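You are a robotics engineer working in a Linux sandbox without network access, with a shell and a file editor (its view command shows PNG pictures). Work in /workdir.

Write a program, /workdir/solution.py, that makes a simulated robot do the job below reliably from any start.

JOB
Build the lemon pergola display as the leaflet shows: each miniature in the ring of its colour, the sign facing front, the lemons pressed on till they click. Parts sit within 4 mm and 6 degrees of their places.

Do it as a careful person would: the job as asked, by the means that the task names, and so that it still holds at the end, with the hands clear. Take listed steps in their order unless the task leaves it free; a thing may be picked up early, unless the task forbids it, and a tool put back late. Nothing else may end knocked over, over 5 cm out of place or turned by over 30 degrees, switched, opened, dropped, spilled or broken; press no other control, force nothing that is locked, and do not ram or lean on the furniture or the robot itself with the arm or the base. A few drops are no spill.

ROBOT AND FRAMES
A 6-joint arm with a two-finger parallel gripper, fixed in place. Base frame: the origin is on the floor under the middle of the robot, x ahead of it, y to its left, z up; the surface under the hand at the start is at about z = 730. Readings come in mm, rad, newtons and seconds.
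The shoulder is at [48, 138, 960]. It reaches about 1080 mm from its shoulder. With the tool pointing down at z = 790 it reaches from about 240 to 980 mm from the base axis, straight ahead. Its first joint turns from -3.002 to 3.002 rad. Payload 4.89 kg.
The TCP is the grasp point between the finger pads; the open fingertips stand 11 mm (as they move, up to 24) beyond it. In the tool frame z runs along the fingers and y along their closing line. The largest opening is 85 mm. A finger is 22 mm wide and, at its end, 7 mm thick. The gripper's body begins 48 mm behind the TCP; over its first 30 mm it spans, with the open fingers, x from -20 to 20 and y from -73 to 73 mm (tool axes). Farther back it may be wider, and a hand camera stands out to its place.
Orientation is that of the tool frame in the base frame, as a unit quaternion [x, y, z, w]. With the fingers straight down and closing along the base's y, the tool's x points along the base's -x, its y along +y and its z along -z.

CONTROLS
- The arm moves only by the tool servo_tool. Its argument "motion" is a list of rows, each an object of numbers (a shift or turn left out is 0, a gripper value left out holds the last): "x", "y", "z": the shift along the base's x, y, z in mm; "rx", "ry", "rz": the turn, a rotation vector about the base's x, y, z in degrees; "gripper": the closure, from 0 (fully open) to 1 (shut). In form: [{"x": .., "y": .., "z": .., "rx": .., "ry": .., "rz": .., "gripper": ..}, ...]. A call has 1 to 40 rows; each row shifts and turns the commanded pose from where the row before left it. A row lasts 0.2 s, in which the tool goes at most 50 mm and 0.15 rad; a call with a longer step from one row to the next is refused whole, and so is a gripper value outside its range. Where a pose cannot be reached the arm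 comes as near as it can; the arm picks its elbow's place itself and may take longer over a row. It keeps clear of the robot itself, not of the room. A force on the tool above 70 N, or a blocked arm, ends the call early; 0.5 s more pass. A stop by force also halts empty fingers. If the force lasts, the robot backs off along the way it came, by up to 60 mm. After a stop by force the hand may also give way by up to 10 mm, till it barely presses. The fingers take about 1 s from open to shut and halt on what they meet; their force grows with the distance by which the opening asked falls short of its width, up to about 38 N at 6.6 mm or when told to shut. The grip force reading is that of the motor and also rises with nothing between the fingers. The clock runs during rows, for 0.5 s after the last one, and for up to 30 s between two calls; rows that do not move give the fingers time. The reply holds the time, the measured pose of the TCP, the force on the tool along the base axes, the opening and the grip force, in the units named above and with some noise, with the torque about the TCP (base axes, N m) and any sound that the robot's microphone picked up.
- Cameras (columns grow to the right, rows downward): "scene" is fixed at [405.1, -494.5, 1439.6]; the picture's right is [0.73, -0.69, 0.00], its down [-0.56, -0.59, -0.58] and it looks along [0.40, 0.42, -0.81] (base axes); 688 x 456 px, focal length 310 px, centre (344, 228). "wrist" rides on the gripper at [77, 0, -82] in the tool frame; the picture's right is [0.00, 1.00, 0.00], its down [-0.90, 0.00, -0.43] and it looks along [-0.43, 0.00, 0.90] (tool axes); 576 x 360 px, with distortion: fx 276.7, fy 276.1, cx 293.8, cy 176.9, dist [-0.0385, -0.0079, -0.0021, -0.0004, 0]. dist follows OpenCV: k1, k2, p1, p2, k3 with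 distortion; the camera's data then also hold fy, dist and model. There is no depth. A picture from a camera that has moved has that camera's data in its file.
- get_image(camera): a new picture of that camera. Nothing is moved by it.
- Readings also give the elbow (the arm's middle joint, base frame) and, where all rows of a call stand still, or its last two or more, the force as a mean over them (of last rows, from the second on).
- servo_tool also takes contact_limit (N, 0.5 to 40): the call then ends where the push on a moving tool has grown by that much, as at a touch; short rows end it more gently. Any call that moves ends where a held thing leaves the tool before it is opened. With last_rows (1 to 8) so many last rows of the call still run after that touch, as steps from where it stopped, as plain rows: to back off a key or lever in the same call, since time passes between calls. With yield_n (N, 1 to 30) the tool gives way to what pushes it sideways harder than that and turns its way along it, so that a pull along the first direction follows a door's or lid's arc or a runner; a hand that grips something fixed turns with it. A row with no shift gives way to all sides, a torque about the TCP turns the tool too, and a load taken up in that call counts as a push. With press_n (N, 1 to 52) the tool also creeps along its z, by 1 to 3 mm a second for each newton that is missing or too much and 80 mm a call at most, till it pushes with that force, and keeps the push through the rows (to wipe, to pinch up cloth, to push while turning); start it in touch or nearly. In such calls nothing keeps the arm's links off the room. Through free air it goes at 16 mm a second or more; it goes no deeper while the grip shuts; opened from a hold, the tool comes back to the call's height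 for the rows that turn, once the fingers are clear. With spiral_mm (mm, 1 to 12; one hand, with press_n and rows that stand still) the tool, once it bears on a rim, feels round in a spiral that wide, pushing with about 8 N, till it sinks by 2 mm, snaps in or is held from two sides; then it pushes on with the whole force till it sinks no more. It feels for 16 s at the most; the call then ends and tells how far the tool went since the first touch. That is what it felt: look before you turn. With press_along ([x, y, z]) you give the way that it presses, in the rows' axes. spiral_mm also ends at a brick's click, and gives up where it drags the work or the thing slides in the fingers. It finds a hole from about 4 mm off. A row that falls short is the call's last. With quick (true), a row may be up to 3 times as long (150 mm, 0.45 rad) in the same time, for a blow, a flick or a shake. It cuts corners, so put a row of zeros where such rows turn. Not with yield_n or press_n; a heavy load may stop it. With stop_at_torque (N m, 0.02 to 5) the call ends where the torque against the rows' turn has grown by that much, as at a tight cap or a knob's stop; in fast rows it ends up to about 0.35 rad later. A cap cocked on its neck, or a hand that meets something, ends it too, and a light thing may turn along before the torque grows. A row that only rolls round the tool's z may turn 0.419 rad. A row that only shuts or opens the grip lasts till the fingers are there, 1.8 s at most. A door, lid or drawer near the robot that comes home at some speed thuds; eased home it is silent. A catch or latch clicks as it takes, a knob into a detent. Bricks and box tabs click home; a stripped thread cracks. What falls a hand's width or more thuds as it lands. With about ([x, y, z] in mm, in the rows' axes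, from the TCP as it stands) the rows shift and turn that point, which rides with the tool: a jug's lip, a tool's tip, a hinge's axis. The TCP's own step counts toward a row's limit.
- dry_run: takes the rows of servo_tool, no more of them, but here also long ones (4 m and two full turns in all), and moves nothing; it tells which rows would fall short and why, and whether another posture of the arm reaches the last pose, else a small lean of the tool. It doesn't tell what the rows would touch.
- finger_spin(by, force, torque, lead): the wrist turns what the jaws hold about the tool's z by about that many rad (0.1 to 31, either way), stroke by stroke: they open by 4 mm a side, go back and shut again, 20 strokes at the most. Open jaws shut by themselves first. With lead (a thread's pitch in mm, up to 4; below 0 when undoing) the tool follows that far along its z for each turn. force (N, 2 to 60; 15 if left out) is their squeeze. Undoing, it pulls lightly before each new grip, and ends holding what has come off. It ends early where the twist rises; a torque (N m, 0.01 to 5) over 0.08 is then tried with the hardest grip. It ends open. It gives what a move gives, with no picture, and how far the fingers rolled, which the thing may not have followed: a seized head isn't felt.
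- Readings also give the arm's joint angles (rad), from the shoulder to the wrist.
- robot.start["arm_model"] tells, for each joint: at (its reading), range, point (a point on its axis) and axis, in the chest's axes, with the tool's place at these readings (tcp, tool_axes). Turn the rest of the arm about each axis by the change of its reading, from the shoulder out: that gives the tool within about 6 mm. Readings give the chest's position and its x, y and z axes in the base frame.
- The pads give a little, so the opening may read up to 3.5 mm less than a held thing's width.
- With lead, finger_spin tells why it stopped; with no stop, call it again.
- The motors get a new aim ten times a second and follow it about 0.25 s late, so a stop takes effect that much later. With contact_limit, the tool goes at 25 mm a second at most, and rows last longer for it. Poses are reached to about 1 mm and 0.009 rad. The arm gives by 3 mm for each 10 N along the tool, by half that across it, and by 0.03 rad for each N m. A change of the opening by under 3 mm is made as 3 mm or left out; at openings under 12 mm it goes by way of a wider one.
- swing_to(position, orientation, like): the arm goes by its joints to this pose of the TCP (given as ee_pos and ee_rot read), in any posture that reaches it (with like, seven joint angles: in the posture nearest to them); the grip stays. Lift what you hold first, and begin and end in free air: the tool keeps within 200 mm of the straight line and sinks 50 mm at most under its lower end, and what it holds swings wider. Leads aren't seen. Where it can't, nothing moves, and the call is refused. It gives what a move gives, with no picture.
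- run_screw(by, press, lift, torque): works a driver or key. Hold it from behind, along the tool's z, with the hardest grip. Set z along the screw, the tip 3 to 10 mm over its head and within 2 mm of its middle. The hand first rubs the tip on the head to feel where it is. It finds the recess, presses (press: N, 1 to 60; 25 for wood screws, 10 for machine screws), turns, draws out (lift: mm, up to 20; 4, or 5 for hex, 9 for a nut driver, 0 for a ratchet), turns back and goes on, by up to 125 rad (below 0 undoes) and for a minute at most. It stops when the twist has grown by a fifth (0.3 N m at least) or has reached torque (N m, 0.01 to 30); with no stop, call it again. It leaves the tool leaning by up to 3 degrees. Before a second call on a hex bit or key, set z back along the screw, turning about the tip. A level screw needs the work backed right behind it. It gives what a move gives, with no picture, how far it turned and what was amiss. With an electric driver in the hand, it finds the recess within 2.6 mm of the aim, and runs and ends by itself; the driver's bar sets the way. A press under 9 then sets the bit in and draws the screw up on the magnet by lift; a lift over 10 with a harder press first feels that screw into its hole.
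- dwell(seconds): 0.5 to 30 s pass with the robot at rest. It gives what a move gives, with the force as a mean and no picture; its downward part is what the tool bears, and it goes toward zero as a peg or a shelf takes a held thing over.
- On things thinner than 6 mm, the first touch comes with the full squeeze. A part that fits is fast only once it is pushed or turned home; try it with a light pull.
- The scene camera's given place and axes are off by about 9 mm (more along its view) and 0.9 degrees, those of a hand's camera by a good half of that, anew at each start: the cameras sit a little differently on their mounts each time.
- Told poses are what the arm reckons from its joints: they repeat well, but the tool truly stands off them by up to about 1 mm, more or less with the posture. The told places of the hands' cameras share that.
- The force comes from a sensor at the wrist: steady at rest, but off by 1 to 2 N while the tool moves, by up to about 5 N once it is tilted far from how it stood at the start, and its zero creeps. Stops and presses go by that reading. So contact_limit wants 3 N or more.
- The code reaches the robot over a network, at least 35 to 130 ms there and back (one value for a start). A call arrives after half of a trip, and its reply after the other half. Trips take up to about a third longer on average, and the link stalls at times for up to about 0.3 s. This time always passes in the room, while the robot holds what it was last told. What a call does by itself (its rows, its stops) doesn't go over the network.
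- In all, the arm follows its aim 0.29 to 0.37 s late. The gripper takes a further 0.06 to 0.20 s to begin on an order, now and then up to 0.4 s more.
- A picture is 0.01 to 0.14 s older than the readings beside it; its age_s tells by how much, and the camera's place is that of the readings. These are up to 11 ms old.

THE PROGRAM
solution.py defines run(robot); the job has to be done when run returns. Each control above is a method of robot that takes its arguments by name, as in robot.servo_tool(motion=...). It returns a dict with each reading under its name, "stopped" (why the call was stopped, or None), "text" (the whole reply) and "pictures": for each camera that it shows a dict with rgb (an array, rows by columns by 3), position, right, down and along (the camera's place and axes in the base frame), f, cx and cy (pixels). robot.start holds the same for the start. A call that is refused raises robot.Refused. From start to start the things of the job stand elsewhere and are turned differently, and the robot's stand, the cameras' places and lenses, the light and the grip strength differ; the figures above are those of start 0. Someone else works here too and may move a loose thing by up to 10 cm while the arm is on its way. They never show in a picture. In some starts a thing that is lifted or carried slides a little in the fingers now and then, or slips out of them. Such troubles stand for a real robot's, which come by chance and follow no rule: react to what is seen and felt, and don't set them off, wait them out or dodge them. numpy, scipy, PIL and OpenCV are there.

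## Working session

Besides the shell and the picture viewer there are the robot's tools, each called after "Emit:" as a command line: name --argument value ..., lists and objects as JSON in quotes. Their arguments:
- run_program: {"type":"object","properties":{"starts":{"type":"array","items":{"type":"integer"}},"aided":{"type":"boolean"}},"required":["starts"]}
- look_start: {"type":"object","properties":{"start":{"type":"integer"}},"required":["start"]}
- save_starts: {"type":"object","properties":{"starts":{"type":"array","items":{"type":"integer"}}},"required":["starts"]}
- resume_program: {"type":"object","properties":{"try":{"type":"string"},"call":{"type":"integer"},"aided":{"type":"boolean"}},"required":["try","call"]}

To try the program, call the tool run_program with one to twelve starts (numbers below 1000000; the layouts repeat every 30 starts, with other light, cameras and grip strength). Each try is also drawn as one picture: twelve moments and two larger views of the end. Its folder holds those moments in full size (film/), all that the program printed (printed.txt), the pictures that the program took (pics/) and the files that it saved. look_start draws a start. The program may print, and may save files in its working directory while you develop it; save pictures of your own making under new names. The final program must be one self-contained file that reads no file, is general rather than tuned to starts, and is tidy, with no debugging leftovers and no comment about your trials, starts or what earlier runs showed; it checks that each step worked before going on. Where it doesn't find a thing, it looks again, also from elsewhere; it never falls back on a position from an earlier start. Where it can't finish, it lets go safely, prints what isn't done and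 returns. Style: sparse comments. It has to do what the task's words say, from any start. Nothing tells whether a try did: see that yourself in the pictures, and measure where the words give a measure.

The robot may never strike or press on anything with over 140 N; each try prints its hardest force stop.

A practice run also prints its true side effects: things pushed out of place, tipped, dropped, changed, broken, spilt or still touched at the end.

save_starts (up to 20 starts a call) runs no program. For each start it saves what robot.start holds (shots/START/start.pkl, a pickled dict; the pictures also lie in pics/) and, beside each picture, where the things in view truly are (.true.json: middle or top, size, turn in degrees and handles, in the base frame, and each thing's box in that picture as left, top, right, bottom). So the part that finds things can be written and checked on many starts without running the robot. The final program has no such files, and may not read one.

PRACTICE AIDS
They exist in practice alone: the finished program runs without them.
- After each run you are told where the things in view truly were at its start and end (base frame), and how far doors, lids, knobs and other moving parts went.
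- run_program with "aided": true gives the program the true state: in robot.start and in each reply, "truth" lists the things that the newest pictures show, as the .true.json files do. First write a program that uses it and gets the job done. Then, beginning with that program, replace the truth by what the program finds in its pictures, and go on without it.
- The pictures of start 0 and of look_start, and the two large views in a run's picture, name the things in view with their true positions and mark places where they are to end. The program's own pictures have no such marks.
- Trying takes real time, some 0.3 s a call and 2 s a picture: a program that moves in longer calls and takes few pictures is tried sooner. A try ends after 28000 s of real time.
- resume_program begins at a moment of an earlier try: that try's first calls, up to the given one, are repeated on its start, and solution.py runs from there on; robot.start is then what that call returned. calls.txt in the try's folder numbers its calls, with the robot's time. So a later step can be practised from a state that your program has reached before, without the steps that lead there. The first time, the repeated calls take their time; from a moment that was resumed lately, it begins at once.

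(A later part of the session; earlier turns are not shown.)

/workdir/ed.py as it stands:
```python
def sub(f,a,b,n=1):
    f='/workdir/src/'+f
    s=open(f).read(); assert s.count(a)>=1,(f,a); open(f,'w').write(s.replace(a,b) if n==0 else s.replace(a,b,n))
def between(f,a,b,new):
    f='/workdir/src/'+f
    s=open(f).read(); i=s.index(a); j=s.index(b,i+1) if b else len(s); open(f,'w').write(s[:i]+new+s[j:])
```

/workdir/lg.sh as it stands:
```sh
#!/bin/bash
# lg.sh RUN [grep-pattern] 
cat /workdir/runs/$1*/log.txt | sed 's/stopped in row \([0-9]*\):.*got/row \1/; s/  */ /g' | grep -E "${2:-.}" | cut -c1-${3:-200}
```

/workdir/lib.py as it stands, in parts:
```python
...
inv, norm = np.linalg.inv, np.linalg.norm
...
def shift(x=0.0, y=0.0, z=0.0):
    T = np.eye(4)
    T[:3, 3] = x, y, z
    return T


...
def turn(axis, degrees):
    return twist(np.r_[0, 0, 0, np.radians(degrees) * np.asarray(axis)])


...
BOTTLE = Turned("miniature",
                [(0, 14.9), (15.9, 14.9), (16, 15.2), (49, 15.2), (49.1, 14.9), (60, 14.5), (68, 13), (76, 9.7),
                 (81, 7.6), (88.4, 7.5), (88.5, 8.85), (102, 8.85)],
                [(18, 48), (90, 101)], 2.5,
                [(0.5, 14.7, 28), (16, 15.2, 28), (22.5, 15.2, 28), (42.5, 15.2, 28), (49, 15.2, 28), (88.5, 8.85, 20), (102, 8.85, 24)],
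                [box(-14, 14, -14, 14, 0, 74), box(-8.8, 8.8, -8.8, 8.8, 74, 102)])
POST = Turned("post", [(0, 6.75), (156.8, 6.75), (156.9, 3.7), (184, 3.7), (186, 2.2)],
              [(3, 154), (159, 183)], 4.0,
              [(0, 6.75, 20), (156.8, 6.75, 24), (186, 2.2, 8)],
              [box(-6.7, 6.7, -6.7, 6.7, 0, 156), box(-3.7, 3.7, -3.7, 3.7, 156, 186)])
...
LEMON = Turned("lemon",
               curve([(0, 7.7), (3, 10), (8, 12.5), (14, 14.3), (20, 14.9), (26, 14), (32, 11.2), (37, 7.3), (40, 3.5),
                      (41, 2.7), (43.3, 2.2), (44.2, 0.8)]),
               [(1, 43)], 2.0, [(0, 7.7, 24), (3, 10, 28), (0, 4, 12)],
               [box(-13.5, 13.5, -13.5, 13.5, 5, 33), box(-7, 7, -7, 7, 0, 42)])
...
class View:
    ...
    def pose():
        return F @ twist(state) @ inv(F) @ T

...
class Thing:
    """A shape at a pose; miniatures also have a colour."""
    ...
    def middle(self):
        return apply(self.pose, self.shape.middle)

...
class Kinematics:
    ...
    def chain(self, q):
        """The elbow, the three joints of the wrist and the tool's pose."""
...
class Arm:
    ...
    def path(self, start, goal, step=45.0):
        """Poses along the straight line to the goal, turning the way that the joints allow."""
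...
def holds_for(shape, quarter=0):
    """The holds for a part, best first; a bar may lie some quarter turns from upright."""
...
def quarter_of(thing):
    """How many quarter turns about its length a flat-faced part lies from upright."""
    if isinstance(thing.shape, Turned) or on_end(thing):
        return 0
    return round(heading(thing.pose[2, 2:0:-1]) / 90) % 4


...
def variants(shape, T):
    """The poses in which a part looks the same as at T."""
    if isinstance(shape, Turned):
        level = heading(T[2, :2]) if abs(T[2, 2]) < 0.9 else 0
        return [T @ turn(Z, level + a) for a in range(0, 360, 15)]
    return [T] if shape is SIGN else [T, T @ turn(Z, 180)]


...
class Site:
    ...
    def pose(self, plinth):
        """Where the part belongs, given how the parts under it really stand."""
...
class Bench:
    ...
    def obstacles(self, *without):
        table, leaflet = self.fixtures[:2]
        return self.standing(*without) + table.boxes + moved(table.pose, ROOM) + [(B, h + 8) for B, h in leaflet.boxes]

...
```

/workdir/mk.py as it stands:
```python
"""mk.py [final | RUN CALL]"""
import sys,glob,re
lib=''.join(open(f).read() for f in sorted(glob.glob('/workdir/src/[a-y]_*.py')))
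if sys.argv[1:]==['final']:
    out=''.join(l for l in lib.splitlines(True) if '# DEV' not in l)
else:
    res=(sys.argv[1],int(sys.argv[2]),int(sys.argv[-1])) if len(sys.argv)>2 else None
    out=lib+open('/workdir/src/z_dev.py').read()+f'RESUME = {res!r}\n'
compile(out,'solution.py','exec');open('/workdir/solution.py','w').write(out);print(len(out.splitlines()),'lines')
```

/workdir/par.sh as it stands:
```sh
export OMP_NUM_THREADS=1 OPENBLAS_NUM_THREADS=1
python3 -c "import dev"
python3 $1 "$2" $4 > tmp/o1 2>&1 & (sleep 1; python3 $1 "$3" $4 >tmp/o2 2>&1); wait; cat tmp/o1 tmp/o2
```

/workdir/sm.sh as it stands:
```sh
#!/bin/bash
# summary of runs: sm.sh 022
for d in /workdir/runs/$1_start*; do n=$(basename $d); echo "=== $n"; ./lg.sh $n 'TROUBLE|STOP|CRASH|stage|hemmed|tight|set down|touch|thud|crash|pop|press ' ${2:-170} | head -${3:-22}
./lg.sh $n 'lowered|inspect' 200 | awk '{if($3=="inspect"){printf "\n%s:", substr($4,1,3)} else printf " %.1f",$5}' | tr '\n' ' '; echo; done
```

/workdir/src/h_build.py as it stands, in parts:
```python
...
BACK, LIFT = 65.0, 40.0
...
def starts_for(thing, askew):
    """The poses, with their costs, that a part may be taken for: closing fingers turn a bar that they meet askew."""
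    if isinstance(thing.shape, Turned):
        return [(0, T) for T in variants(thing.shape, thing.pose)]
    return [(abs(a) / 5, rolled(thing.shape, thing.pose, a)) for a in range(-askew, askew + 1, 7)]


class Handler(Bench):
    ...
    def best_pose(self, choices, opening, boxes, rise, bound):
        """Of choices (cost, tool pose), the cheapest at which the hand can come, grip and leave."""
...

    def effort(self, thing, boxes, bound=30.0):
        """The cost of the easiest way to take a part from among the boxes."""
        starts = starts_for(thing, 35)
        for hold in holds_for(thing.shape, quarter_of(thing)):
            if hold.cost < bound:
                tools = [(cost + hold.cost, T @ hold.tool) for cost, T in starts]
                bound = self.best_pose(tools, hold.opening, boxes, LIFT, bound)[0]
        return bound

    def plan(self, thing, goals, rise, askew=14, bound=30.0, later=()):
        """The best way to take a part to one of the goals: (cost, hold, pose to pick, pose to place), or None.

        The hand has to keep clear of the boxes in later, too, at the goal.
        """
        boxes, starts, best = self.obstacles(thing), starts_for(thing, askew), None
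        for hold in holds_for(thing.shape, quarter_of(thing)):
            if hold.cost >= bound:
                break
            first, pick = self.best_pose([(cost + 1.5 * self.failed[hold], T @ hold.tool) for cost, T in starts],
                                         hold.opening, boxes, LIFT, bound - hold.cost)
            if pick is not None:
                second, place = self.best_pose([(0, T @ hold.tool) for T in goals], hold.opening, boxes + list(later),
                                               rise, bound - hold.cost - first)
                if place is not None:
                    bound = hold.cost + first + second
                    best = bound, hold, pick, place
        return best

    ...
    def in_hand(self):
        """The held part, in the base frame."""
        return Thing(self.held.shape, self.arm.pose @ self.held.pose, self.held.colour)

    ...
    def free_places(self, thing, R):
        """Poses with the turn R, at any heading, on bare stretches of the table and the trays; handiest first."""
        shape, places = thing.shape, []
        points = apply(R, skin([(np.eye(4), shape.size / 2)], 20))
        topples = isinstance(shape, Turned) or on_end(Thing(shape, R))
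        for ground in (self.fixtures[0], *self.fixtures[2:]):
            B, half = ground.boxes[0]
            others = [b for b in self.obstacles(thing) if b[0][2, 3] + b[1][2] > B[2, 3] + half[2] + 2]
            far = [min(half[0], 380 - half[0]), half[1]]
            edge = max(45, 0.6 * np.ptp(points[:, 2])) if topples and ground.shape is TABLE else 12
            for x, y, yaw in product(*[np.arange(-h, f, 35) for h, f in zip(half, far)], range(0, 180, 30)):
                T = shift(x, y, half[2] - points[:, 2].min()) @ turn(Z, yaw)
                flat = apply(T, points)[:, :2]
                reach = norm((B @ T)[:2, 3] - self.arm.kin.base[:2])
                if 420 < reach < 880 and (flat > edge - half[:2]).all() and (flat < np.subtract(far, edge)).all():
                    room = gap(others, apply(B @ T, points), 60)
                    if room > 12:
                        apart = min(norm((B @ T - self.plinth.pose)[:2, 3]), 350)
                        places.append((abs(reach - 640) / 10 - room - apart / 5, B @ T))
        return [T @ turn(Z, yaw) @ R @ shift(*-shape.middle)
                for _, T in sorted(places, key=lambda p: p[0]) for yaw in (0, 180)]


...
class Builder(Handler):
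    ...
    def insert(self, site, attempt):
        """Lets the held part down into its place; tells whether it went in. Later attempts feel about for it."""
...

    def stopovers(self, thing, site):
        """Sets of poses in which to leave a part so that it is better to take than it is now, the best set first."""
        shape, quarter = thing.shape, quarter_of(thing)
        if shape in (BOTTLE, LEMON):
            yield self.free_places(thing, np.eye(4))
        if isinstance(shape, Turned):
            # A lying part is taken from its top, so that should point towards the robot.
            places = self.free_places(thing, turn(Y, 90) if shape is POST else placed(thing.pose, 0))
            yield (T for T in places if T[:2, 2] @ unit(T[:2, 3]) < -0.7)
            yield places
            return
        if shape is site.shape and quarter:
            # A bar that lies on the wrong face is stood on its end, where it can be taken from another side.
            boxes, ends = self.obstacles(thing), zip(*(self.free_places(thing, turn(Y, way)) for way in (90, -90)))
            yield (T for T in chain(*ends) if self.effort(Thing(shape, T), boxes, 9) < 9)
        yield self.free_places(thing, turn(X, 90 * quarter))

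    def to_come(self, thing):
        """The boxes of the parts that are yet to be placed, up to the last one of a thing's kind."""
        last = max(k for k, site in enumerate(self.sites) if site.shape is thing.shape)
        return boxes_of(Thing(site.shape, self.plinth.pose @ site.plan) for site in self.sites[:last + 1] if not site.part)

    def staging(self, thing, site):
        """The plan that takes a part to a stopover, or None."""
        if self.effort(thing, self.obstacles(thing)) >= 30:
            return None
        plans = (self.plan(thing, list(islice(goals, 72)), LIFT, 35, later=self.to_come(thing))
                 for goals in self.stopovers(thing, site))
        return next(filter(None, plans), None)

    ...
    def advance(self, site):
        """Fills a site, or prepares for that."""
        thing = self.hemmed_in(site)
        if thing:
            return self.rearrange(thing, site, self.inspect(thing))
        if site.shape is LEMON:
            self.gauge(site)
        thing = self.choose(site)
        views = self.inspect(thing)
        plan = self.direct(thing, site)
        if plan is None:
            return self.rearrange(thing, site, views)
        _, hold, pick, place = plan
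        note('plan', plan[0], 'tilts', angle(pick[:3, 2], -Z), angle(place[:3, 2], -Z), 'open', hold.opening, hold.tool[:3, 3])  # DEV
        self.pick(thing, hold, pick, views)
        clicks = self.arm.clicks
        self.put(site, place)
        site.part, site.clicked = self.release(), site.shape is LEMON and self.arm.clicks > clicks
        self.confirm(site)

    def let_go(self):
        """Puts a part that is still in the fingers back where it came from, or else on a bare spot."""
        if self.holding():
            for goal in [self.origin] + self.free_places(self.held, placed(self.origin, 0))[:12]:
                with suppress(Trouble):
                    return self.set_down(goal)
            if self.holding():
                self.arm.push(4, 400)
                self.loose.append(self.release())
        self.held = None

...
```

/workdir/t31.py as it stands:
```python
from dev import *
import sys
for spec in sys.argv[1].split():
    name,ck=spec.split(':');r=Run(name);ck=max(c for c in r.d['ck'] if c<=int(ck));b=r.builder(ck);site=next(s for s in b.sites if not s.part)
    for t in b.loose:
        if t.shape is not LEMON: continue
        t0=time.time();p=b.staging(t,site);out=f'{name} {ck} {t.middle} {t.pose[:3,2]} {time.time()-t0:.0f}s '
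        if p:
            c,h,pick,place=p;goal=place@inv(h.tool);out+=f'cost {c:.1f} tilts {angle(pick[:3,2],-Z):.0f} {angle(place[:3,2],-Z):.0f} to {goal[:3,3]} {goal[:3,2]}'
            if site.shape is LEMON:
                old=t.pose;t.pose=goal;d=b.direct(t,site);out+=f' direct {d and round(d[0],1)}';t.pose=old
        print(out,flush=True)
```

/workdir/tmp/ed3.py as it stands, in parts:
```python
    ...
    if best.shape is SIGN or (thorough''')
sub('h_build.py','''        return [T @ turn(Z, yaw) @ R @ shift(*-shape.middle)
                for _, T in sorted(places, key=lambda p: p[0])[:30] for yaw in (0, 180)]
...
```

```bash
cd /workdir && cat > tmp/ed4.py <<'EOF'
import sys; sys.path.insert(0,'/workdir')
from ed import *
between('h_build.py','    def effort(self','    def plan(self','''    def effort(self, thing, boxes, bound=30.0, holds=None, askew=35):
        """The cost of the easiest way to take a part from among the boxes."""
        starts = starts_for(thing, askew)
        for hold in holds_for(thing.shape, quarter_of(thing)) if holds is None else holds:
            if hold.cost < bound:
                tools = [(cost + hold.cost, T @ hold.tool) for cost, T in starts]
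                bound = self.best_pose(tools, hold.opening, boxes, LIFT, bound)[0]
        return bound

''')
between('h_build.py','    def stopovers(self','    def to_come(','''    def stopovers(self, thing, site):
        """Sets of poses in which to leave a part, first those from which it can go straight to the site."""
        shape, quarter = thing.shape, quarter_of(thing)
        turns = {BOTTLE: [turn(Y, 0), turn(Y, 90)], LEMON: [turn(Y, 0), turn(Y, 90)],
                 POST: [turn(Y, 90)]}.get(shape, [turn(X, 90 * quarter)])
        if (shape, thing.colour) == (site.shape, site.colour):
            boxes, goals = self.obstacles(thing), variants(shape, site.pose(self.plinth.pose))
            holds = [hold for hold in holds_for(shape) if self.best_pose(
                [(hold.cost, T @ hold.tool) for T in goals], hold.opening, boxes, site.sink + 15, 8)[0] < 8]
            # A bar that lies on the wrong face is stood on its end, where it can be taken from another side.
            for R in [turn(Y, 90), turn(Y, -90)] if quarter else turns:
                yield (T for T in self.free_places(thing, R)[:360] if self.effort(Thing(shape, T), boxes, 8, holds, 0) < 8)
        for R in turns:
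            yield self.free_places(thing, R)

''')
sub('h_build.py','islice(goals, 72)','islice(goals, 60)')
EOF
python3 tmp/ed4.py; sed -i 's/if t.shape is not LEMON: continue/if t.shape is not site.shape: continue/; s/if site.shape is LEMON:/if True:/' t31.py
bash par.sh t31.py "025_start13:540 025_start14:548 025_start14:311 025_start13:301 022_start6:541" "025_start11:520 025_start10:670 025_start10:396 024_start6:741"
```

```text
025_start13 535 [600.96 209.06 744.13] [ 0.78 -0.59 -0.2 ] 6s cost 2.6 tilts 15 15 to [726.01 439.92 752.55] [ 1. -0. -0.] direct 7.8
025_start14 543 [608.63  59.64 743.46] [ 0.94 -0.27 -0.19] 6s cost 3.2 tilts 15 15 to [675.29 149.29 752.21] [ 1. -0. -0.] direct 5.3
025_start14 311 [ 944.26 -445.02  737.15] [ 0.01  0.01 -1.  ] 12s cost 8.4 tilts 30 60 to [662.49 289.3  872.25] [-0.87  0.5   0.  ] direct 7.2
025_start13 301 [ 950.26 -257.12  737.4 ] [ 1.   -0.07  0.03] 9s cost 10.9 tilts 17 75 to [713.09 404.92 872.59] [-0.5   0.87  0.  ] direct 7.9
022_start6 541 [ 559.84 -529.92  737.62] [ 0.01 -0.03 -1.  ] 10s cost 16.7 tilts 22 75 to [665.79 370.75 822.47] [-0.5   0.87  0.  ] direct 7.7
022_start6 541 [ 784.21 -392.57  742.45] [-0.51  0.86 -0.04] 8s cost 9.0 tilts 30 60 to [665.79 370.75 822.47] [ 0.5  -0.87 -0.  ] direct 7.1
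025_start11 516 [665.85 181.46 753.61] [ 1.   -0.03  0.07] 10s cost 2.9 tilts 18 15 to [726.32 214.15 752.89] [ 1. -0. -0.] direct 6.1
025_start11 516 [654.56 526.97 748.16] [ 0.81  0.54 -0.23] 7s cost 1.7 tilts 13 0 to [726.32 249.15 752.89] [ 1. -0. -0.] direct 6.1
025_start10 667 [598.76  36.23 753.  ] [-0.96 -0.23  0.12] 8s cost 8.3 tilts 16 0 to [675.9  169.44 752.52] [ 1. -0. -0.] direct 5.3
025_start10 396 [ 658.06 -542.2   747.01] [0.   0.02 1.  ] 8s cost 4.8 tilts 1 0 to [603.91 377.53 737.7 ] [-0.  0.  1.] direct 0.2
024_start6 741 [589.7  322.5  755.78] [-0.55 -0.78  0.29] 2s cost 4.8 tilts 31 45 to [603.81 477.66 729.89] [-0. -0.  1.] direct 0.0
024_start6 741 [631.09 215.64 752.61] [-0.98 -0.18  0.1 ] 2s cost 5.5 tilts 39 45 to [568.81 477.64 729.89] [-0. -0.  1.] direct 0.0
024_start6 741 [535.28 209.39 743.56] [-0.86  0.46 -0.24] 2s cost 7.5 tilts 44 60 to [568.81 477.64 729.89] [-0. -0.  1.] direct 0.0
```

```bash
cd /workdir && cat > tmp/ed5.py <<'EOF'
import sys; sys.path.insert(0,'/workdir')
from ed import *
between('h_build.py','    def stopovers(self','    def to_come(','''    def stopovers(self, thing, site):
        """Sets of poses in which to leave a part, first those from which it can go straight to the site."""
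        shape, quarter = thing.shape, quarter_of(thing)
        turns = [turn(Y, tilt) for tilt in {BOTTLE: (0, 90), LEMON: (0, 84), POST: (90,)}.get(shape, ())]
        turns = turns or [turn(X, 90 * quarter)]
        if (shape, thing.colour) == (site.shape, site.colour):
            boxes, goals = self.obstacles(thing), variants(shape, site.pose(self.plinth.pose))
            holds = [hold for hold in holds_for(shape) if self.best_pose(
                [(hold.cost, T @ hold.tool) for T in goals], hold.opening, boxes, site.sink + 15, 8)[0] < 8]
            # A bar that lies on the wrong face is stood on its end, where it can be taken from another side.
            for R in [turn(Y, 90)] if quarter else turns:
                handy = (T for T in self.free_places(thing, R)[:360] if self.effort(Thing(shape, T), boxes, 9, holds, 0) < 9)
                yield chain.from_iterable(variants(shape, T) for T in handy) if quarter else handy
        for R in turns:
            yield self.free_places(thing, R)

''')
sub('h_build.py','islice(goals, 60)','islice(goals, 96)')
sub('h_build.py','''                    if room > 12:
''','''                    if room > 12 and norm((B @ T)[:2, 3] - thing.middle[:2]) > 40:
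''')
sub('h_build.py','self.free_places(self.held, placed','self.free_places(self.in_hand(), placed')
EOF
python3 tmp/ed5.py
bash par.sh t31.py "025_start13:540 025_start14:548 025_start14:311 025_start13:301 022_start6:541" "025_start11:520 025_start10:670 025_start10:396 024_start6:741"
```

```text
025_start13 535 [600.96 209.06 744.13] [ 0.78 -0.59 -0.2 ] 9s cost 2.7 tilts 15 21 to [634.93 566.29 744.61] [0.86 0.5  0.1 ] direct 7.6
025_start14 543 [608.63  59.64 743.46] [ 0.94 -0.27 -0.19] 9s cost 3.5 tilts 15 21 to [675.41 149.29 752.13] [ 0.99 -0.    0.1 ] direct 4.7
025_start14 311 [ 944.26 -445.02  737.15] [ 0.01  0.01 -1.  ] 6s cost 8.4 tilts 30 60 to [662.49 289.3  872.25] [-0.87  0.5   0.  ] direct 7.2
025_start13 301 [ 950.26 -257.12  737.4 ] [ 1.   -0.07  0.03] 7s cost 7.3 tilts 30 60 to [713.09 404.92 872.59] [ 0.5  -0.87 -0.  ] direct 7.4
022_start6 541 [ 559.84 -529.92  737.62] [ 0.01 -0.03 -1.  ] 7s cost 7.2 tilts 30 60 to [700.92 265.79 822.47] [ 0.87 -0.5  -0.  ] direct 7.6
022_start6 541 [ 784.21 -392.57  742.45] [-0.51  0.86 -0.04] 8s cost 8.6 tilts 15 75 to [700.92 265.79 822.47] [-0.87 -0.5   0.  ] direct 7.0
025_start11 516 [665.85 181.46 753.61] [ 1.   -0.03  0.07] 15s cost 2.8 tilts 18 9 to [694.38 378.16 752.81] [0.86 0.5  0.1 ] direct 5.7
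025_start11 516 [654.56 526.97 748.16] [ 0.81  0.54 -0.23] 13s cost 1.8 tilts 13 6 to [694.38 378.16 752.81] [0.86 0.5  0.1 ] direct 5.7
025_start10 667 [598.76  36.23 753.  ] [-0.96 -0.23  0.12] 11s cost 8.4 tilts 16 6 to [676.04 204.44 752.44] [ 0.99 -0.    0.1 ] direct 4.7
025_start10 396 [ 658.06 -542.2   747.01] [0.   0.02 1.  ] 9s cost 4.8 tilts 1 0 to [603.91 377.53 737.7 ] [-0.  0.  1.] direct 0.2
024_start6 741 [589.7  322.5  755.78] [-0.55 -0.78  0.29] 2s cost 4.8 tilts 31 45 to [638.81 477.68 729.89] [-0. -0.  1.] direct 0.0
024_start6 741 [631.09 215.64 752.61] [-0.98 -0.18  0.1 ] 2s cost 5.5 tilts 39 45 to [568.81 477.64 729.89] [-0. -0.  1.] direct 0.0
024_start6 741 [535.28 209.39 743.56] [-0.86  0.46 -0.24] 2s cost 7.5 tilts 44 60 to [568.81 477.64 729.89] [-0. -0.  1.] direct 0.0
```

```bash
cd /workdir && cat > tmp/ed6.py <<'EOF'
import sys; sys.path.insert(0,'/workdir')
from ed import *
sub('h_build.py','''                handy = (T for T in self.free_places(thing, R)[:360] if self.effort(Thing(shape, T), boxes, 9, holds, 0) < 9)
''','''                handy = (T for T in self.free_places(thing, R)[:360]
                         if all(self.effort(Thing(shape, shift(x) @ T), boxes, 9, holds, 0) < 9 for x in (20, 0)))
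''')
EOF
python3 tmp/ed6.py
bash par.sh t31.py "025_start13:540 025_start14:548 025_start14:311" "025_start11:520 025_start10:670"; python3 mk.py
```

```text
025_start13 535 [600.96 209.06 744.13] [ 0.78 -0.59 -0.2 ] 15s cost 2.7 tilts 15 21 to [634.93 566.29 744.61] [0.86 0.5  0.1 ] direct 7.6
025_start14 543 [608.63  59.64 743.46] [ 0.94 -0.27 -0.19] 14s cost 3.5 tilts 15 21 to [675.41 149.29 752.13] [ 0.99 -0.    0.1 ] direct 4.7
025_start14 311 [ 944.26 -445.02  737.15] [ 0.01  0.01 -1.  ] 7s cost 8.4 tilts 30 60 to [662.49 289.3  872.25] [-0.87  0.5   0.  ] direct 7.2
025_start11 516 [665.85 181.46 753.61] [ 1.   -0.03  0.07] 22s cost 2.8 tilts 18 9 to [726.44 249.15 752.81] [ 0.99 -0.    0.1 ] direct 5.8
025_start11 516 [654.56 526.97 748.16] [ 0.81  0.54 -0.23] 19s cost 1.8 tilts 13 6 to [694.38 343.16 752.81] [0.86 0.5  0.1 ] direct 5.8
025_start10 667 [598.76  36.23 753.  ] [-0.96 -0.23  0.12] 15s cost 8.4 tilts 16 6 to [676.04 204.44 752.44] [ 0.99 -0.    0.1 ] direct 4.7
2049 lines
```

Emit:
run_program --starts '[11,13,14,15,16,17]'

```text
start 11: the program ran to its end; ended at 1303 s after 720 calls; force stops 0; side effects: none; picture: runs/027_start11/film.png
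truly, at the start (base frame, mm): tiled pergola plinth middle [698.0, 4.0, 744.0], turned -85.0 degrees; chestnut post middle [848.0, 421.0, 831.0], turned -90.0 degrees; chestnut post middle [848.0, 353.0, 831.0], turned -90.0 degrees; chestnut post middle [848.0, 285.0, 831.0], turned -90.0 degrees; chestnut post middle [848.0, 217.0, 831.0], turned -90.0 degrees; notched beam middle [937.0, -348.0, 747.0], turned -66.0 degrees; notched beam middle [854.0, -306.0, 754.0], turned -88.0 degrees; pergola rafter middle [666.0, -199.0, 753.0], turned 75.0 degrees; pergola rafter middle [716.0, -259.0, 754.0], turned 91.0 degrees; pergola rafter middle [712.0, -295.0, 754.0], turned -88.0 degrees; pergola rafter middle [714.0, -345.0, 754.0], turned -88.0 degrees; lemon display miniature middle [753.0, 262.0, 789.0], turned -77.0 degrees; melon display miniature middle [753.0, 433.0, 789.0], turned -110.0 degrees; pistachio display miniature middle [753.0, 205.0, 789.0], turned -66.0 degrees; aniseed display miniature middle [753.0, 319.0, 789.0], turned -88.0 degrees; berry display miniature middle [753.0, 376.0, 789.0], turned -99.0 degrees
truly, at the end (base frame, mm): tiled pergola plinth middle [698.0, 4.0, 744.0], turned -85.0 degrees; chestnut post middle [743.0, 119.0, 829.0], turned -115.0 degrees; chestnut post middle [763.0, -100.0, 829.0], turned 49.0 degrees; chestnut post middle [634.0, 109.0, 829.0], turned -100.0 degrees; chestnut post middle [653.0, -110.0, 829.0], turned -115.0 degrees; notched beam middle [753.0, 10.0, 901.0], turned 95.0 degrees; notched beam middle [644.0, -1.0, 901.0], turned -85.0 degrees; pergola rafter middle [704.0, -67.0, 905.0], turned 96.0 degrees; pergola rafter middle [692.0, 76.0, 905.0], turned 96.0 degrees; pergola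 rafter middle [696.0, 28.0, 905.0], turned -84.0 degrees; pergola rafter middle [700.0, -19.0, 905.0], turned -84.0 degrees; lemon display miniature middle [696.0, 91.0, 801.0], turned -87.0 degrees; melon display miniature middle [699.0, 47.0, 801.0], turned -90.0 degrees; pistachio display miniature middle [704.0, 5.0, 801.0], turned -31.0 degrees; aniseed display miniature middle [707.0, -39.0, 801.0], turned -53.0 degrees; berry display miniature middle [711.0, -81.0, 801.0], turned -153.0 degrees
All parts are placed.
calls 720 cpu 194

start 13: the program ran to its end; ended at 1428 s after 732 calls; force stops 0; side effects: none; picture: runs/027_start13/film.png
truly, at the start (base frame, mm): tiled pergola plinth middle [699.0, 51.0, 744.0], turned 84.0 degrees; chestnut post middle [848.0, 471.0, 831.0], turned -90.0 degrees; chestnut post middle [848.0, 403.0, 831.0], turned -90.0 degrees; chestnut post middle [848.0, 335.0, 831.0], turned -90.0 degrees; chestnut post middle [848.0, 267.0, 831.0], turned -90.0 degrees; notched beam middle [950.0, -257.0, 738.0], turned -94.0 degrees; notched beam middle [844.0, -262.0, 754.0], turned -86.0 degrees; pergola rafter middle [636.0, -137.0, 751.0], turned -100.0 degrees; pergola rafter middle [699.0, -205.0, 754.0], turned -86.0 degrees; pergola rafter middle [808.0, -306.0, 746.0], turned 1.0 degrees; pergola rafter middle [681.0, -315.0, 754.0], turned -98.0 degrees; lemon display miniature middle [753.0, 312.0, 789.0], turned -77.0 degrees; melon display miniature middle [753.0, 483.0, 789.0], turned -110.0 degrees; pistachio display miniature middle [753.0, 255.0, 789.0], turned -66.0 degrees; aniseed display miniature middle [753.0, 369.0, 789.0], turned -88.0 degrees; berry display miniature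 middle [753.0, 426.0, 789.0], turned -99.0 degrees
truly, at the end (base frame, mm): tiled pergola plinth middle [699.0, 51.0, 744.0], turned 84.0 degrees; chestnut post middle [655.0, 167.0, 829.0], turned -111.0 degrees; chestnut post middle [764.0, 155.0, 829.0], turned -95.0 degrees; chestnut post middle [743.0, -64.0, 829.0], turned -110.0 degrees; chestnut post middle [633.0, -53.0, 829.0], turned -110.0 degrees; notched beam middle [644.0, 57.0, 901.0], turned 84.0 degrees; notched beam middle [754.0, 46.0, 901.0], turned -96.0 degrees; pergola rafter middle [707.0, 124.0, 905.0], turned -96.0 degrees; pergola rafter middle [692.0, -21.0, 905.0], turned -96.0 degrees; pergola rafter middle [702.0, 75.0, 905.0], turned 84.0 degrees; pergola rafter middle [697.0, 28.0, 905.0], turned -96.0 degrees; lemon display miniature middle [686.0, -34.0, 801.0], turned -97.0 degrees; melon display miniature middle [690.0, 9.0, 801.0], turned -100.0 degrees; pistachio display miniature middle [694.0, 51.0, 801.0], turned -42.0 degrees; aniseed display miniature middle [698.0, 95.0, 801.0], turned -64.0 degrees; berry display miniature middle [702.0, 137.0, 801.0], turned -90.0 degrees
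All parts are placed.
calls 732 cpu 234

start 14: the program ran to its end; ended at 1248 s after 655 calls; force stops 0; side effects: none; picture: runs/027_start14/film.png
truly, at the start (base frame, mm): tiled pergola plinth middle [710.0, -137.0, 744.0], turned -16.0 degrees; chestnut post middle [798.0, 321.0, 831.0], turned -90.0 degrees; chestnut post middle [798.0, 253.0, 831.0], turned -90.0 degrees; chestnut post middle [798.0, 185.0, 831.0], turned -90.0 degrees; chestnut post middle [798.0, 117.0, 831.0], turned -90.0 degrees; notched beam middle [945.0, -445.0, 738.0], turned 120.0 degrees; notched beam middle [790.0, -411.0, 754.0], turned -90.0 degrees; pergola rafter middle [648.0, -296.0, 754.0], turned -90.0 degrees; pergola rafter middle [648.0, -346.0, 754.0], turned -90.0 degrees; pergola rafter middle [671.0, -408.0, 754.0], turned 93.0 degrees; pergola rafter middle [648.0, -446.0, 754.0], turned -90.0 degrees; lemon display miniature middle [703.0, 162.0, 789.0], turned -77.0 degrees; melon display miniature middle [695.0, 343.0, 789.0], turned -124.0 degrees; pistachio display miniature middle [684.0, 111.0, 789.0], turned -158.0 degrees; aniseed display miniature middle [703.0, 219.0, 789.0], turned -88.0 degrees; berry display miniature middle [703.0, 276.0, 789.0], turned -99.0 degrees
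truly, at the end (base frame, mm): tiled pergola plinth middle [710.0, -137.0, 744.0], turned -16.0 degrees; chestnut post middle [590.0, -161.0, 829.0], turned -135.0 degrees; chestnut post middle [831.0, -114.0, 829.0], turned -105.0 degrees; chestnut post middle [619.0, -55.0, 829.0], turned -121.0 degrees; notched beam middle [725.0, -84.0, 901.0], turned 164.0 degrees; notched beam middle [696.0, -191.0, 901.0], turned -15.0 degrees; pergola rafter middle [642.0, -119.0, 905.0], turned 164.0 degrees; pergola rafter middle [688.0, -131.0, 905.0], turned 165.0 degrees; pergola rafter middle [780.0, -157.0, 905.0], turned 165.0 degrees; pergola rafter middle [733.0, -144.0, 905.0], turned 165.0 degrees; lemon display miniature middle [629.0, -109.0, 801.0], turned -108.0 degrees; melon display miniature middle [670.0, -121.0, 801.0], turned -168.0 degrees; pistachio display miniature middle [711.0, -132.0, 801.0], turned 171.0 degrees; aniseed display miniature middle [753.0, -144.0, 801.0], turned -118.0 degrees; berry display miniature middle [794.0, -156.0, 801.0], turned -129.0 degrees; pergola sign middle [694.0, -195.0, 769.0], turned -16.0 degrees
All parts are placed.
calls 655 cpu 153

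start 15: the program ran to its end; ended at 1084 s after 574 calls; force stops 0; side effects: none; picture: runs/027_start15/film.png
truly, at the start (base frame, mm): tiled pergola plinth middle [806.0, -111.0, 744.0], turned 164.0 degrees; chestnut post middle [903.0, 316.0, 831.0], turned -94.0 degrees; chestnut post middle [898.0, 248.0, 831.0], turned -94.0 degrees; chestnut post middle [893.0, 180.0, 831.0], turned -94.0 degrees; chestnut post middle [889.0, 112.0, 831.0], turned -94.0 degrees; notched beam middle [937.0, -419.0, 754.0], turned -90.0 degrees; notched beam middle [889.0, -419.0, 754.0], turned -90.0 degrees; pergola rafter middle [748.0, -303.0, 754.0], turned -90.0 degrees; pergola rafter middle [721.0, -596.0, 738.0], turned 88.0 degrees; pergola rafter middle [753.0, -490.0, 743.0], turned 95.0 degrees; pergola rafter middle [735.0, -438.0, 754.0], turned 88.0 degrees; lemon display miniature middle [797.0, 164.0, 789.0], turned -81.0 degrees; melon display miniature middle [809.0, 335.0, 789.0], turned -114.0 degrees; pistachio display miniature middle [793.0, 107.0, 789.0], turned -70.0 degrees; aniseed display miniature middle [789.0, 227.0, 789.0], turned -152.0 degrees; berry display miniature middle [805.0, 278.0, 789.0], turned -103.0 degrees
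truly, at the end (base frame, mm): tiled pergola plinth middle [806.0, -111.0, 744.0], turned 164.0 degrees; chestnut post middle [685.0, -133.0, 829.0], turned -138.0 degrees; chestnut post middle [896.0, -194.0, 829.0], turned -125.0 degrees; chestnut post middle [927.0, -88.0, 829.0], turned -110.0 degrees; chestnut post middle [715.0, -28.0, 829.0], turned -110.0 degrees; notched beam middle [791.0, -163.0, 901.0], turned -16.0 degrees; notched beam middle [822.0, -58.0, 901.0], turned -16.0 degrees; pergola rafter middle [876.0, -130.0, 905.0], turned 164.0 degrees; pergola rafter middle [783.0, -104.0, 905.0], turned -16.0 degrees; pergola rafter middle [737.0, -91.0, 905.0], turned -16.0 degrees; pergola rafter middle [830.0, -117.0, 905.0], turned -16.0 degrees; lemon display miniature middle [887.0, -139.0, 801.0], turned -97.0 degrees; melon display miniature middle [846.0, -127.0, 801.0], turned -147.0 degrees; pistachio display miniature middle [803.0, -115.0, 801.0], turned -91.0 degrees; aniseed display miniature middle [762.0, -103.0, 801.0], turned 179.0 degrees; berry display miniature middle [721.0, -91.0, 801.0], turned -120.0 degrees
All parts are placed.
calls 574 cpu 141

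start 16: the program ran to its end; ended at 1322 s after 766 calls; force stops 0; side effects: none; picture: runs/027_start16/film.png
truly, at the start (base frame, mm): tiled pergola plinth middle [658.0, 24.0, 744.0], turned -87.0 degrees; chestnut post middle [748.0, 421.0, 831.0], turned -90.0 degrees; chestnut post middle [748.0, 353.0, 831.0], turned -90.0 degrees; chestnut post middle [748.0, 285.0, 831.0], turned -90.0 degrees; chestnut post middle [748.0, 217.0, 831.0], turned -90.0 degrees; notched beam middle [852.0, -360.0, 743.0], turned -128.0 degrees; notched beam middle [740.0, -311.0, 754.0], turned -90.0 degrees; pergola rafter middle [598.0, -196.0, 754.0], turned -90.0 degrees; pergola rafter middle [598.0, -246.0, 754.0], turned -90.0 degrees; pergola rafter middle [598.0, -296.0, 754.0], turned -90.0 degrees; pergola rafter middle [549.0, -351.0, 752.0], turned -64.0 degrees; lemon display miniature middle [643.0, 271.0, 789.0], turned -114.0 degrees; melon display miniature middle [653.0, 433.0, 789.0], turned -110.0 degrees; pistachio display miniature middle [653.0, 205.0, 789.0], turned -66.0 degrees; aniseed display miniature middle [642.0, 324.0, 789.0], turned 172.0 degrees; berry display miniature middle [653.0, 376.0, 789.0], turned -99.0 degrees
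truly, at the end (base frame, mm): tiled pergola plinth middle [658.0, 24.0, 744.0], turned -87.0 degrees; chestnut post middle [706.0, 136.0, 829.0], turned -102.0 degrees; chestnut post middle [609.0, -89.0, 829.0], turned -132.0 degrees; chestnut post middle [596.0, 130.0, 829.0], turned -102.0 degrees; chestnut post middle [718.0, -83.0, 829.0], turned -117.0 degrees; notched beam middle [712.0, 26.0, 901.0], turned 93.0 degrees; notched beam middle [603.0, 20.0, 901.0], turned -87.0 degrees; pergola rafter middle [653.0, 95.0, 905.0], turned -87.0 degrees; pergola rafter middle [656.0, 47.0, 905.0], turned -87.0 degrees; pergola rafter middle [661.0, -49.0, 905.0], turned -87.0 degrees; pergola rafter middle [659.0, -1.0, 905.0], turned 93.0 degrees; lemon display miniature middle [658.0, 110.0, 801.0], turned -141.0 degrees; melon display miniature middle [659.0, 66.0, 801.0], turned -91.0 degrees; pistachio display miniature middle [663.0, 24.0, 801.0], turned -31.0 degrees; aniseed display miniature middle [664.0, -19.0, 801.0], turned 115.0 degrees; berry display miniature middle [667.0, -62.0, 801.0], turned -171.0 degrees
Not placed: 1 x lemon; the lemon is not where it was.
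calls 766 cpu 232

start 17: the program ran to its end; ended at 1404 s after 830 calls; force stops 0; side effects: none; picture: runs/027_start17/film.png
truly, at the start (base frame, mm): tiled pergola plinth middle [635.0, -55.0, 744.0], turned 98.0 degrees; chestnut post middle [788.0, 374.0, 831.0], turned -92.0 degrees; chestnut post middle [785.0, 306.0, 831.0], turned -92.0 degrees; chestnut post middle [783.0, 238.0, 831.0], turned -92.0 degrees; chestnut post middle [780.0, 170.0, 831.0], turned -92.0 degrees; notched beam middle [921.0, -406.0, 743.0], turned 40.0 degrees; notched beam middle [794.0, -388.0, 754.0], turned -93.0 degrees; pergola rafter middle [657.0, -267.0, 754.0], turned -93.0 degrees; pergola rafter middle [655.0, -316.0, 754.0], turned -93.0 degrees; pergola rafter middle [607.0, -445.0, 746.0], turned 89.0 degrees; pergola rafter middle [643.0, -381.0, 754.0], turned 69.0 degrees; lemon display miniature middle [687.0, 219.0, 789.0], turned -79.0 degrees; melon display miniature middle [693.0, 390.0, 789.0], turned -112.0 degrees; pistachio display miniature middle [685.0, 162.0, 789.0], turned -68.0 degrees; aniseed display miniature middle [689.0, 276.0, 789.0], turned -90.0 degrees; berry display miniature middle [691.0, 333.0, 789.0], turned -101.0 degrees
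truly, at the end (base frame, mm): tiled pergola plinth middle [635.0, -55.0, 744.0], turned 98.0 degrees; chestnut post middle [706.0, -155.0, 829.0], turned -129.0 degrees; chestnut post middle [597.0, 45.0, 822.0], turned 178.0 degrees; chestnut post middle [597.0, -172.0, 829.0], turned -132.0 degrees; chestnut post middle [673.0, 62.0, 829.0], turned -87.0 degrees; notched beam middle [921.0, -406.0, 743.0], turned 41.0 degrees; notched beam middle [794.0, -389.0, 754.0], turned -93.0 degrees; pergola rafter middle [657.0, -268.0, 754.0], turned -93.0 degrees; pergola rafter middle [655.0, -318.0, 754.0], turned -93.0 degrees; pergola rafter middle [607.0, -446.0, 746.0], turned 89.0 degrees; pergola rafter middle [643.0, -382.0, 754.0], turned 69.0 degrees; lemon display miniature middle [643.0, -141.0, 801.0], turned -121.0 degrees; melon display miniature middle [636.0, -98.0, 801.0], turned -164.0 degrees; pistachio display miniature middle [630.0, -55.0, 801.0], turned -120.0 degrees; aniseed display miniature middle [624.0, -12.0, 801.0], turned -141.0 degrees; berry display miniature middle [617.0, 30.0, 801.0], turned -152.0 degrees
Not placed: 1 x post, 2 x beam, 4 x rafter, 4 x lemon; the post is not where it was.
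calls 830 cpu 242
```

```bash
cd /workdir && ./sm.sh 027 150 24
```

```text
=== 027_start11
 29 34.1 hemmed in lemon [804.7 338.4 753.6] 16.76
 29 34.1 hemmed in lemon [592.0 435.3 741.4] 16.68
 33 70.2 stage lemon 27.01 tilts 33.46 75.52 open 39 [-18.8 1.3 27.0] to [602.3 519.2 757.1]
 49 101.0 set down 0.73
 51 104.5 hemmed in lemon [804.7 338.4 753.6] 16.77
 77 152.4 hemmed in lemon [804.7 338.4 753.6] 16.83
 103 197.9 hemmed in lemon [804.7 338.4 753.6] 16.86
 129 238.6 hemmed in lemon [804.7 338.4 753.6] 16.86
 152 282.1 hemmed in lemon [804.7 338.4 753.6] 16.86
 160 302.6 stage post 7.25 tilts 30.18 60.00 open 28 [-17.1 0.0 129.6] to [864.6 1.0 754.0]
 174 331.8 set down -0.18
 176 335.2 hemmed in lemon [804.8 338.4 753.2] 16.76
 180 346.2 stage lemon 17.11 tilts 3.59 6.00 open 53 [-17.8 0.0 22.1] to [758.3 529.2 764.8]
 195 384.0 set down -1.08
 328 620.4 TROUBLE the post is not where it was
 359 670.4 TROUBLE the post is not where it was
 394 729.4 SOUND heard: thud
 394 729.4 STOP stopped in row 8: the held thing left the tool; the commanded pose is now the measured one [3.3 -4.0 -1.6] [71.9 85.8 -169.5] [heard: 
 394 729.4 TROUBLE the arm was stopped on its way (stopped in row 8: the held thing left the tool; the commanded pose is now the measured one)
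 lem: yel: 5.3 ora: -0.1 gre: 0.7 blu: 0.7 lem: pos: lem: red: 0.1 sig: -0.8 pos: 0.6 pos: 0.1 pos: 1.0 pos: pos: pos: pos: 0.4 bea: 0.4 bea: 0.9 raf: 1.1 raf: 0.1 raf: 0.3 raf: 0.4 lem: 1.4 lem: 2.4 lem: 2.0 lem: 2.1
=== 027_start13
 316 592.9 stage beam 7.30 tilts 29.85 60.00 open 30 [12.4 21.3 0.0] to [726.5 299.9 884.7]
 333 641.5 set down 0.78
 557 1027.5 stage lemon 3.84 tilts 14.73 21.00 open 44 [-16.4 0.0 15.6] to [646.8 573.1 762.3]
 571 1069.0 set down -1.05
 581 1086.8 stage lemon 1.86 tilts 13.30 6.00 open 44 [-17.0 0.0 20.0] to [709.7 438.0 771.2]
 597 1128.6 set down -0.94
 607 1144.6 stage lemon 1.81 tilts 12.80 6.00 open 44 [-17.0 0.0 20.0] to [744.6 402.9 771.2]
 619 1180.9 set down -1.15
 629 1195.8 stage lemon 1.78 tilts 12.38 6.00 open 44 [-17.0 0.0 20.0] to [685.5 575.3 763.3]
 645 1237.8 set down -1.34
 655 1254.8 stage lemon 2.39 tilts 2.09 21.00 open 44 [-16.4 0.0 15.6] to [739.8 439.9 770.1]
 671 1297.0 set down -0.70
 681 1312.2 stage lemon 1.79 tilts 12.66 6.00 open 44 [-17.0 0.0 20.0] to [685.5 575.3 763.3]
 694 1351.5 set down -1.42
 yel: 5.0 ora: -0.5 gre: 0.2 blu: -0.2 red: 0.7 sig: 5.1 pos: 0.3 pos: 0.2 pos: -0.5 pos: -0.2 bea: 0.0 bea: bea: -0.3 raf: 2.3 raf: -0.3 raf: -0.4 raf: 1.3 lem: 0.8 lem: 0.9 lem: 1.4 lem: lem: lem: lem: lem: lem: lem: 0.8
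=== 027_start14
 29 35.0 hemmed in lemon [763.1 185.6 752.4] 18.42
 57 107.7 hemmed in lemon [762.6 186.0 752.6] 18.30
 83 153.7 hemmed in lemon [762.6 186.0 752.6] 18.30
 109 200.7 hemmed in lemon [762.6 186.0 752.6] 18.30
 133 246.7 hemmed in lemon [762.6 186.0 752.6] 18.30
 137 264.0 stage lemon 20.83 tilts 30.02 19.69 open 46 [-18.1 -3.4 18.7] to [656.1 219.0 771.9]
 150 293.8 set down -1.57
 334 640.3 stage beam 8.71 tilts 29.90 60.00 open 30 [-12.6 0.0 -21.3] to [708.0 132.7 859.4]
 348 681.8 set down 0.95
 350 685.5 tight way 0.30
 575 1077.8 stage lemon 2.71 tilts 2.73 21.00 open 44 [-16.4 0.0 15.6] to [689.2 149.3 769.9]
 591 1117.7 set down -1.40
 601 1133.7 stage lemon 7.24 tilts 43.28 60.00 open 44 [-14.7 0.0 28.5] to [555.9 419.5 757.9]
 615 1165.1 set down 0.15
 yel: 4.2 ora: -0.1 gre: 0.6 blu: 0.1 lem: red: 0.1 sig: -0.9 pos: -0.0 pos: -0.0 pos: -0.0 pos: 18.9 bea: 0.1 bea: bea: -7.8 raf: -0.5 raf: -0.9 raf: -0.8 raf: -4.2 lem: 0.5 lem: 1.3 lem: 1.6 lem: lem: lem: 1.0
=== 027_start15
 406 764.7 stage rafter 14.85 tilts 31.24 60.00 open 23 [-0.4 27.7 0.0] to [735.8 260.6 823.1]
 423 811.9 set down 0.55
 yel: 6.2 ora: 0.8 gre: 0.5 blu: 2.1 red: -0.2 sig: -0.6 pos: -0.3 pos: -0.2 pos: -0.4 pos: 0.5 bea: 0.4 bea: 0.8 raf: 0.9 raf: -1.1 raf: 0.9 raf: raf: -0.3 lem: 0.9 lem: 2.1 lem: 0.6 lem: 1.4
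=== 027_start16
 301 520.6 TROUBLE there is no clear way for the arm
 311 531.8 set down 0.20
 337 560.7 hemmed in lemon [984.3 324.5 746.7] 30.00
 341 597.6 stage lemon 21.37 tilts 22.85 35.83 open 39 [-16.8 -2.5 12.7] to [658.7 322.1 770.8]
 348 615.7 TROUBLE the fingers did not close on the lemon
 599 1055.0 TROUBLE the lemon is not where it was
 657 1140.8 TROUBLE no lemon is to be seen
 687 1188.3 TROUBLE the lemon can't be taken
 709 1221.2 TROUBLE no lemon is to be seen
 731 1247.1 hemmed in lemon [1034.7 445.9 744.5] 30.00
 739 1275.9 TROUBLE the lemon is not where it was
 765 1318.4 TROUBLE no lemon is to be seen
 yel: 4.0 ora: -0.6 gre: -0.2 blu: -0.6 red: 0.2 sig: -1.1 pos: 0.0 pos: -1.1 pos: 0.3 pos: -0.1 bea: lem: bea: 0.8 bea: -0.8 raf: -0.6 raf: 1.0 raf: -0.8 raf: -0.4 lem: 0.8 lem: 1.2 lem: lem: 0.6 lem: lem:
=== 027_start17
 29 36.0 hemmed in lemon [590.5 91.6 744.6] 21.02
 33 69.5 stage lemon 17.70 tilts 12.16 6.00 open 54 [-17.7 0.0 22.1] to [571.1 473.0 764.5]
 46 103.3 set down -1.73
 82 168.9 touch 2.75 [0.4 0.2 0.9]
 83 170.8 press 20 high -0.25 [-1.8 -0.4 21.0] 0
 218 413.2 touch 5.13 [0.5 -0.6 0.5]
 219 415.1 press 20 high 5.23 [-2.3 1.9 20.3] 0
 220 417.2 press 35 high 5.13 [-6.1 2.8 36.2] 0
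 221 419.3 STOP None [0.2 -0.7 -0.4] [-0.7 -0.4 -15.7] []
 230 441.1 touch 4.66 [-0.1 -0.6 0.6]
 231 443.0 press 20 high 4.46 [-2.4 0.1 20.0] 0
 232 444.9 press 35 high 4.46 [-4.4 1.6 34.8] 0
 233 447.0 STOP None [0.1 0.0 -0.6] [-1.8 0.3 -15.4] []
 322 606.7 SOUND heard: thud
 322 606.7 STOP stopped in row 16: the held thing left the tool; the commanded pose is now the measured one [0.3 -1.3 0.5] [115.9 286.5 0.9] [heard: t
 322 606.7 TROUBLE the arm was stopped on its way (stopped in row 16: the held thing left the tool; the commanded pose is now the measured one)
 346 629.9 hemmed in post [865.9 -450.4 743.1] 30.00
 369 702.4 hemmed in post [865.9 -450.4 743.1] 30.00
 376 715.2 TROUBLE the post is not where it was
 507 899.9 TROUBLE the post does not go in
 516 916.4 set down 1.54
 656 1106.2 TROUBLE the post does not go in
 666 1123.3 set down 1.90
 745 1237.9 TROUBLE the post at (110, 55) on the plinth has fallen
 lem: yel: 3.5 ora: 0.1 gre: -0.3 blu: -1.6 red: -0.5 sig: -0.3 sig: -0.8 pos: 0.3 pos: 0.4 pos: pos: -0.1 pos: pos: 27.6 26.7 27.6 27.4 25.9 25.2 24.7 30.1 pos: 29.3 28.6 29.1 29.1 29.2 29.8 28.4 29.8 pos: 27.4 26.7 -6.3 pos: pos: pos:
```

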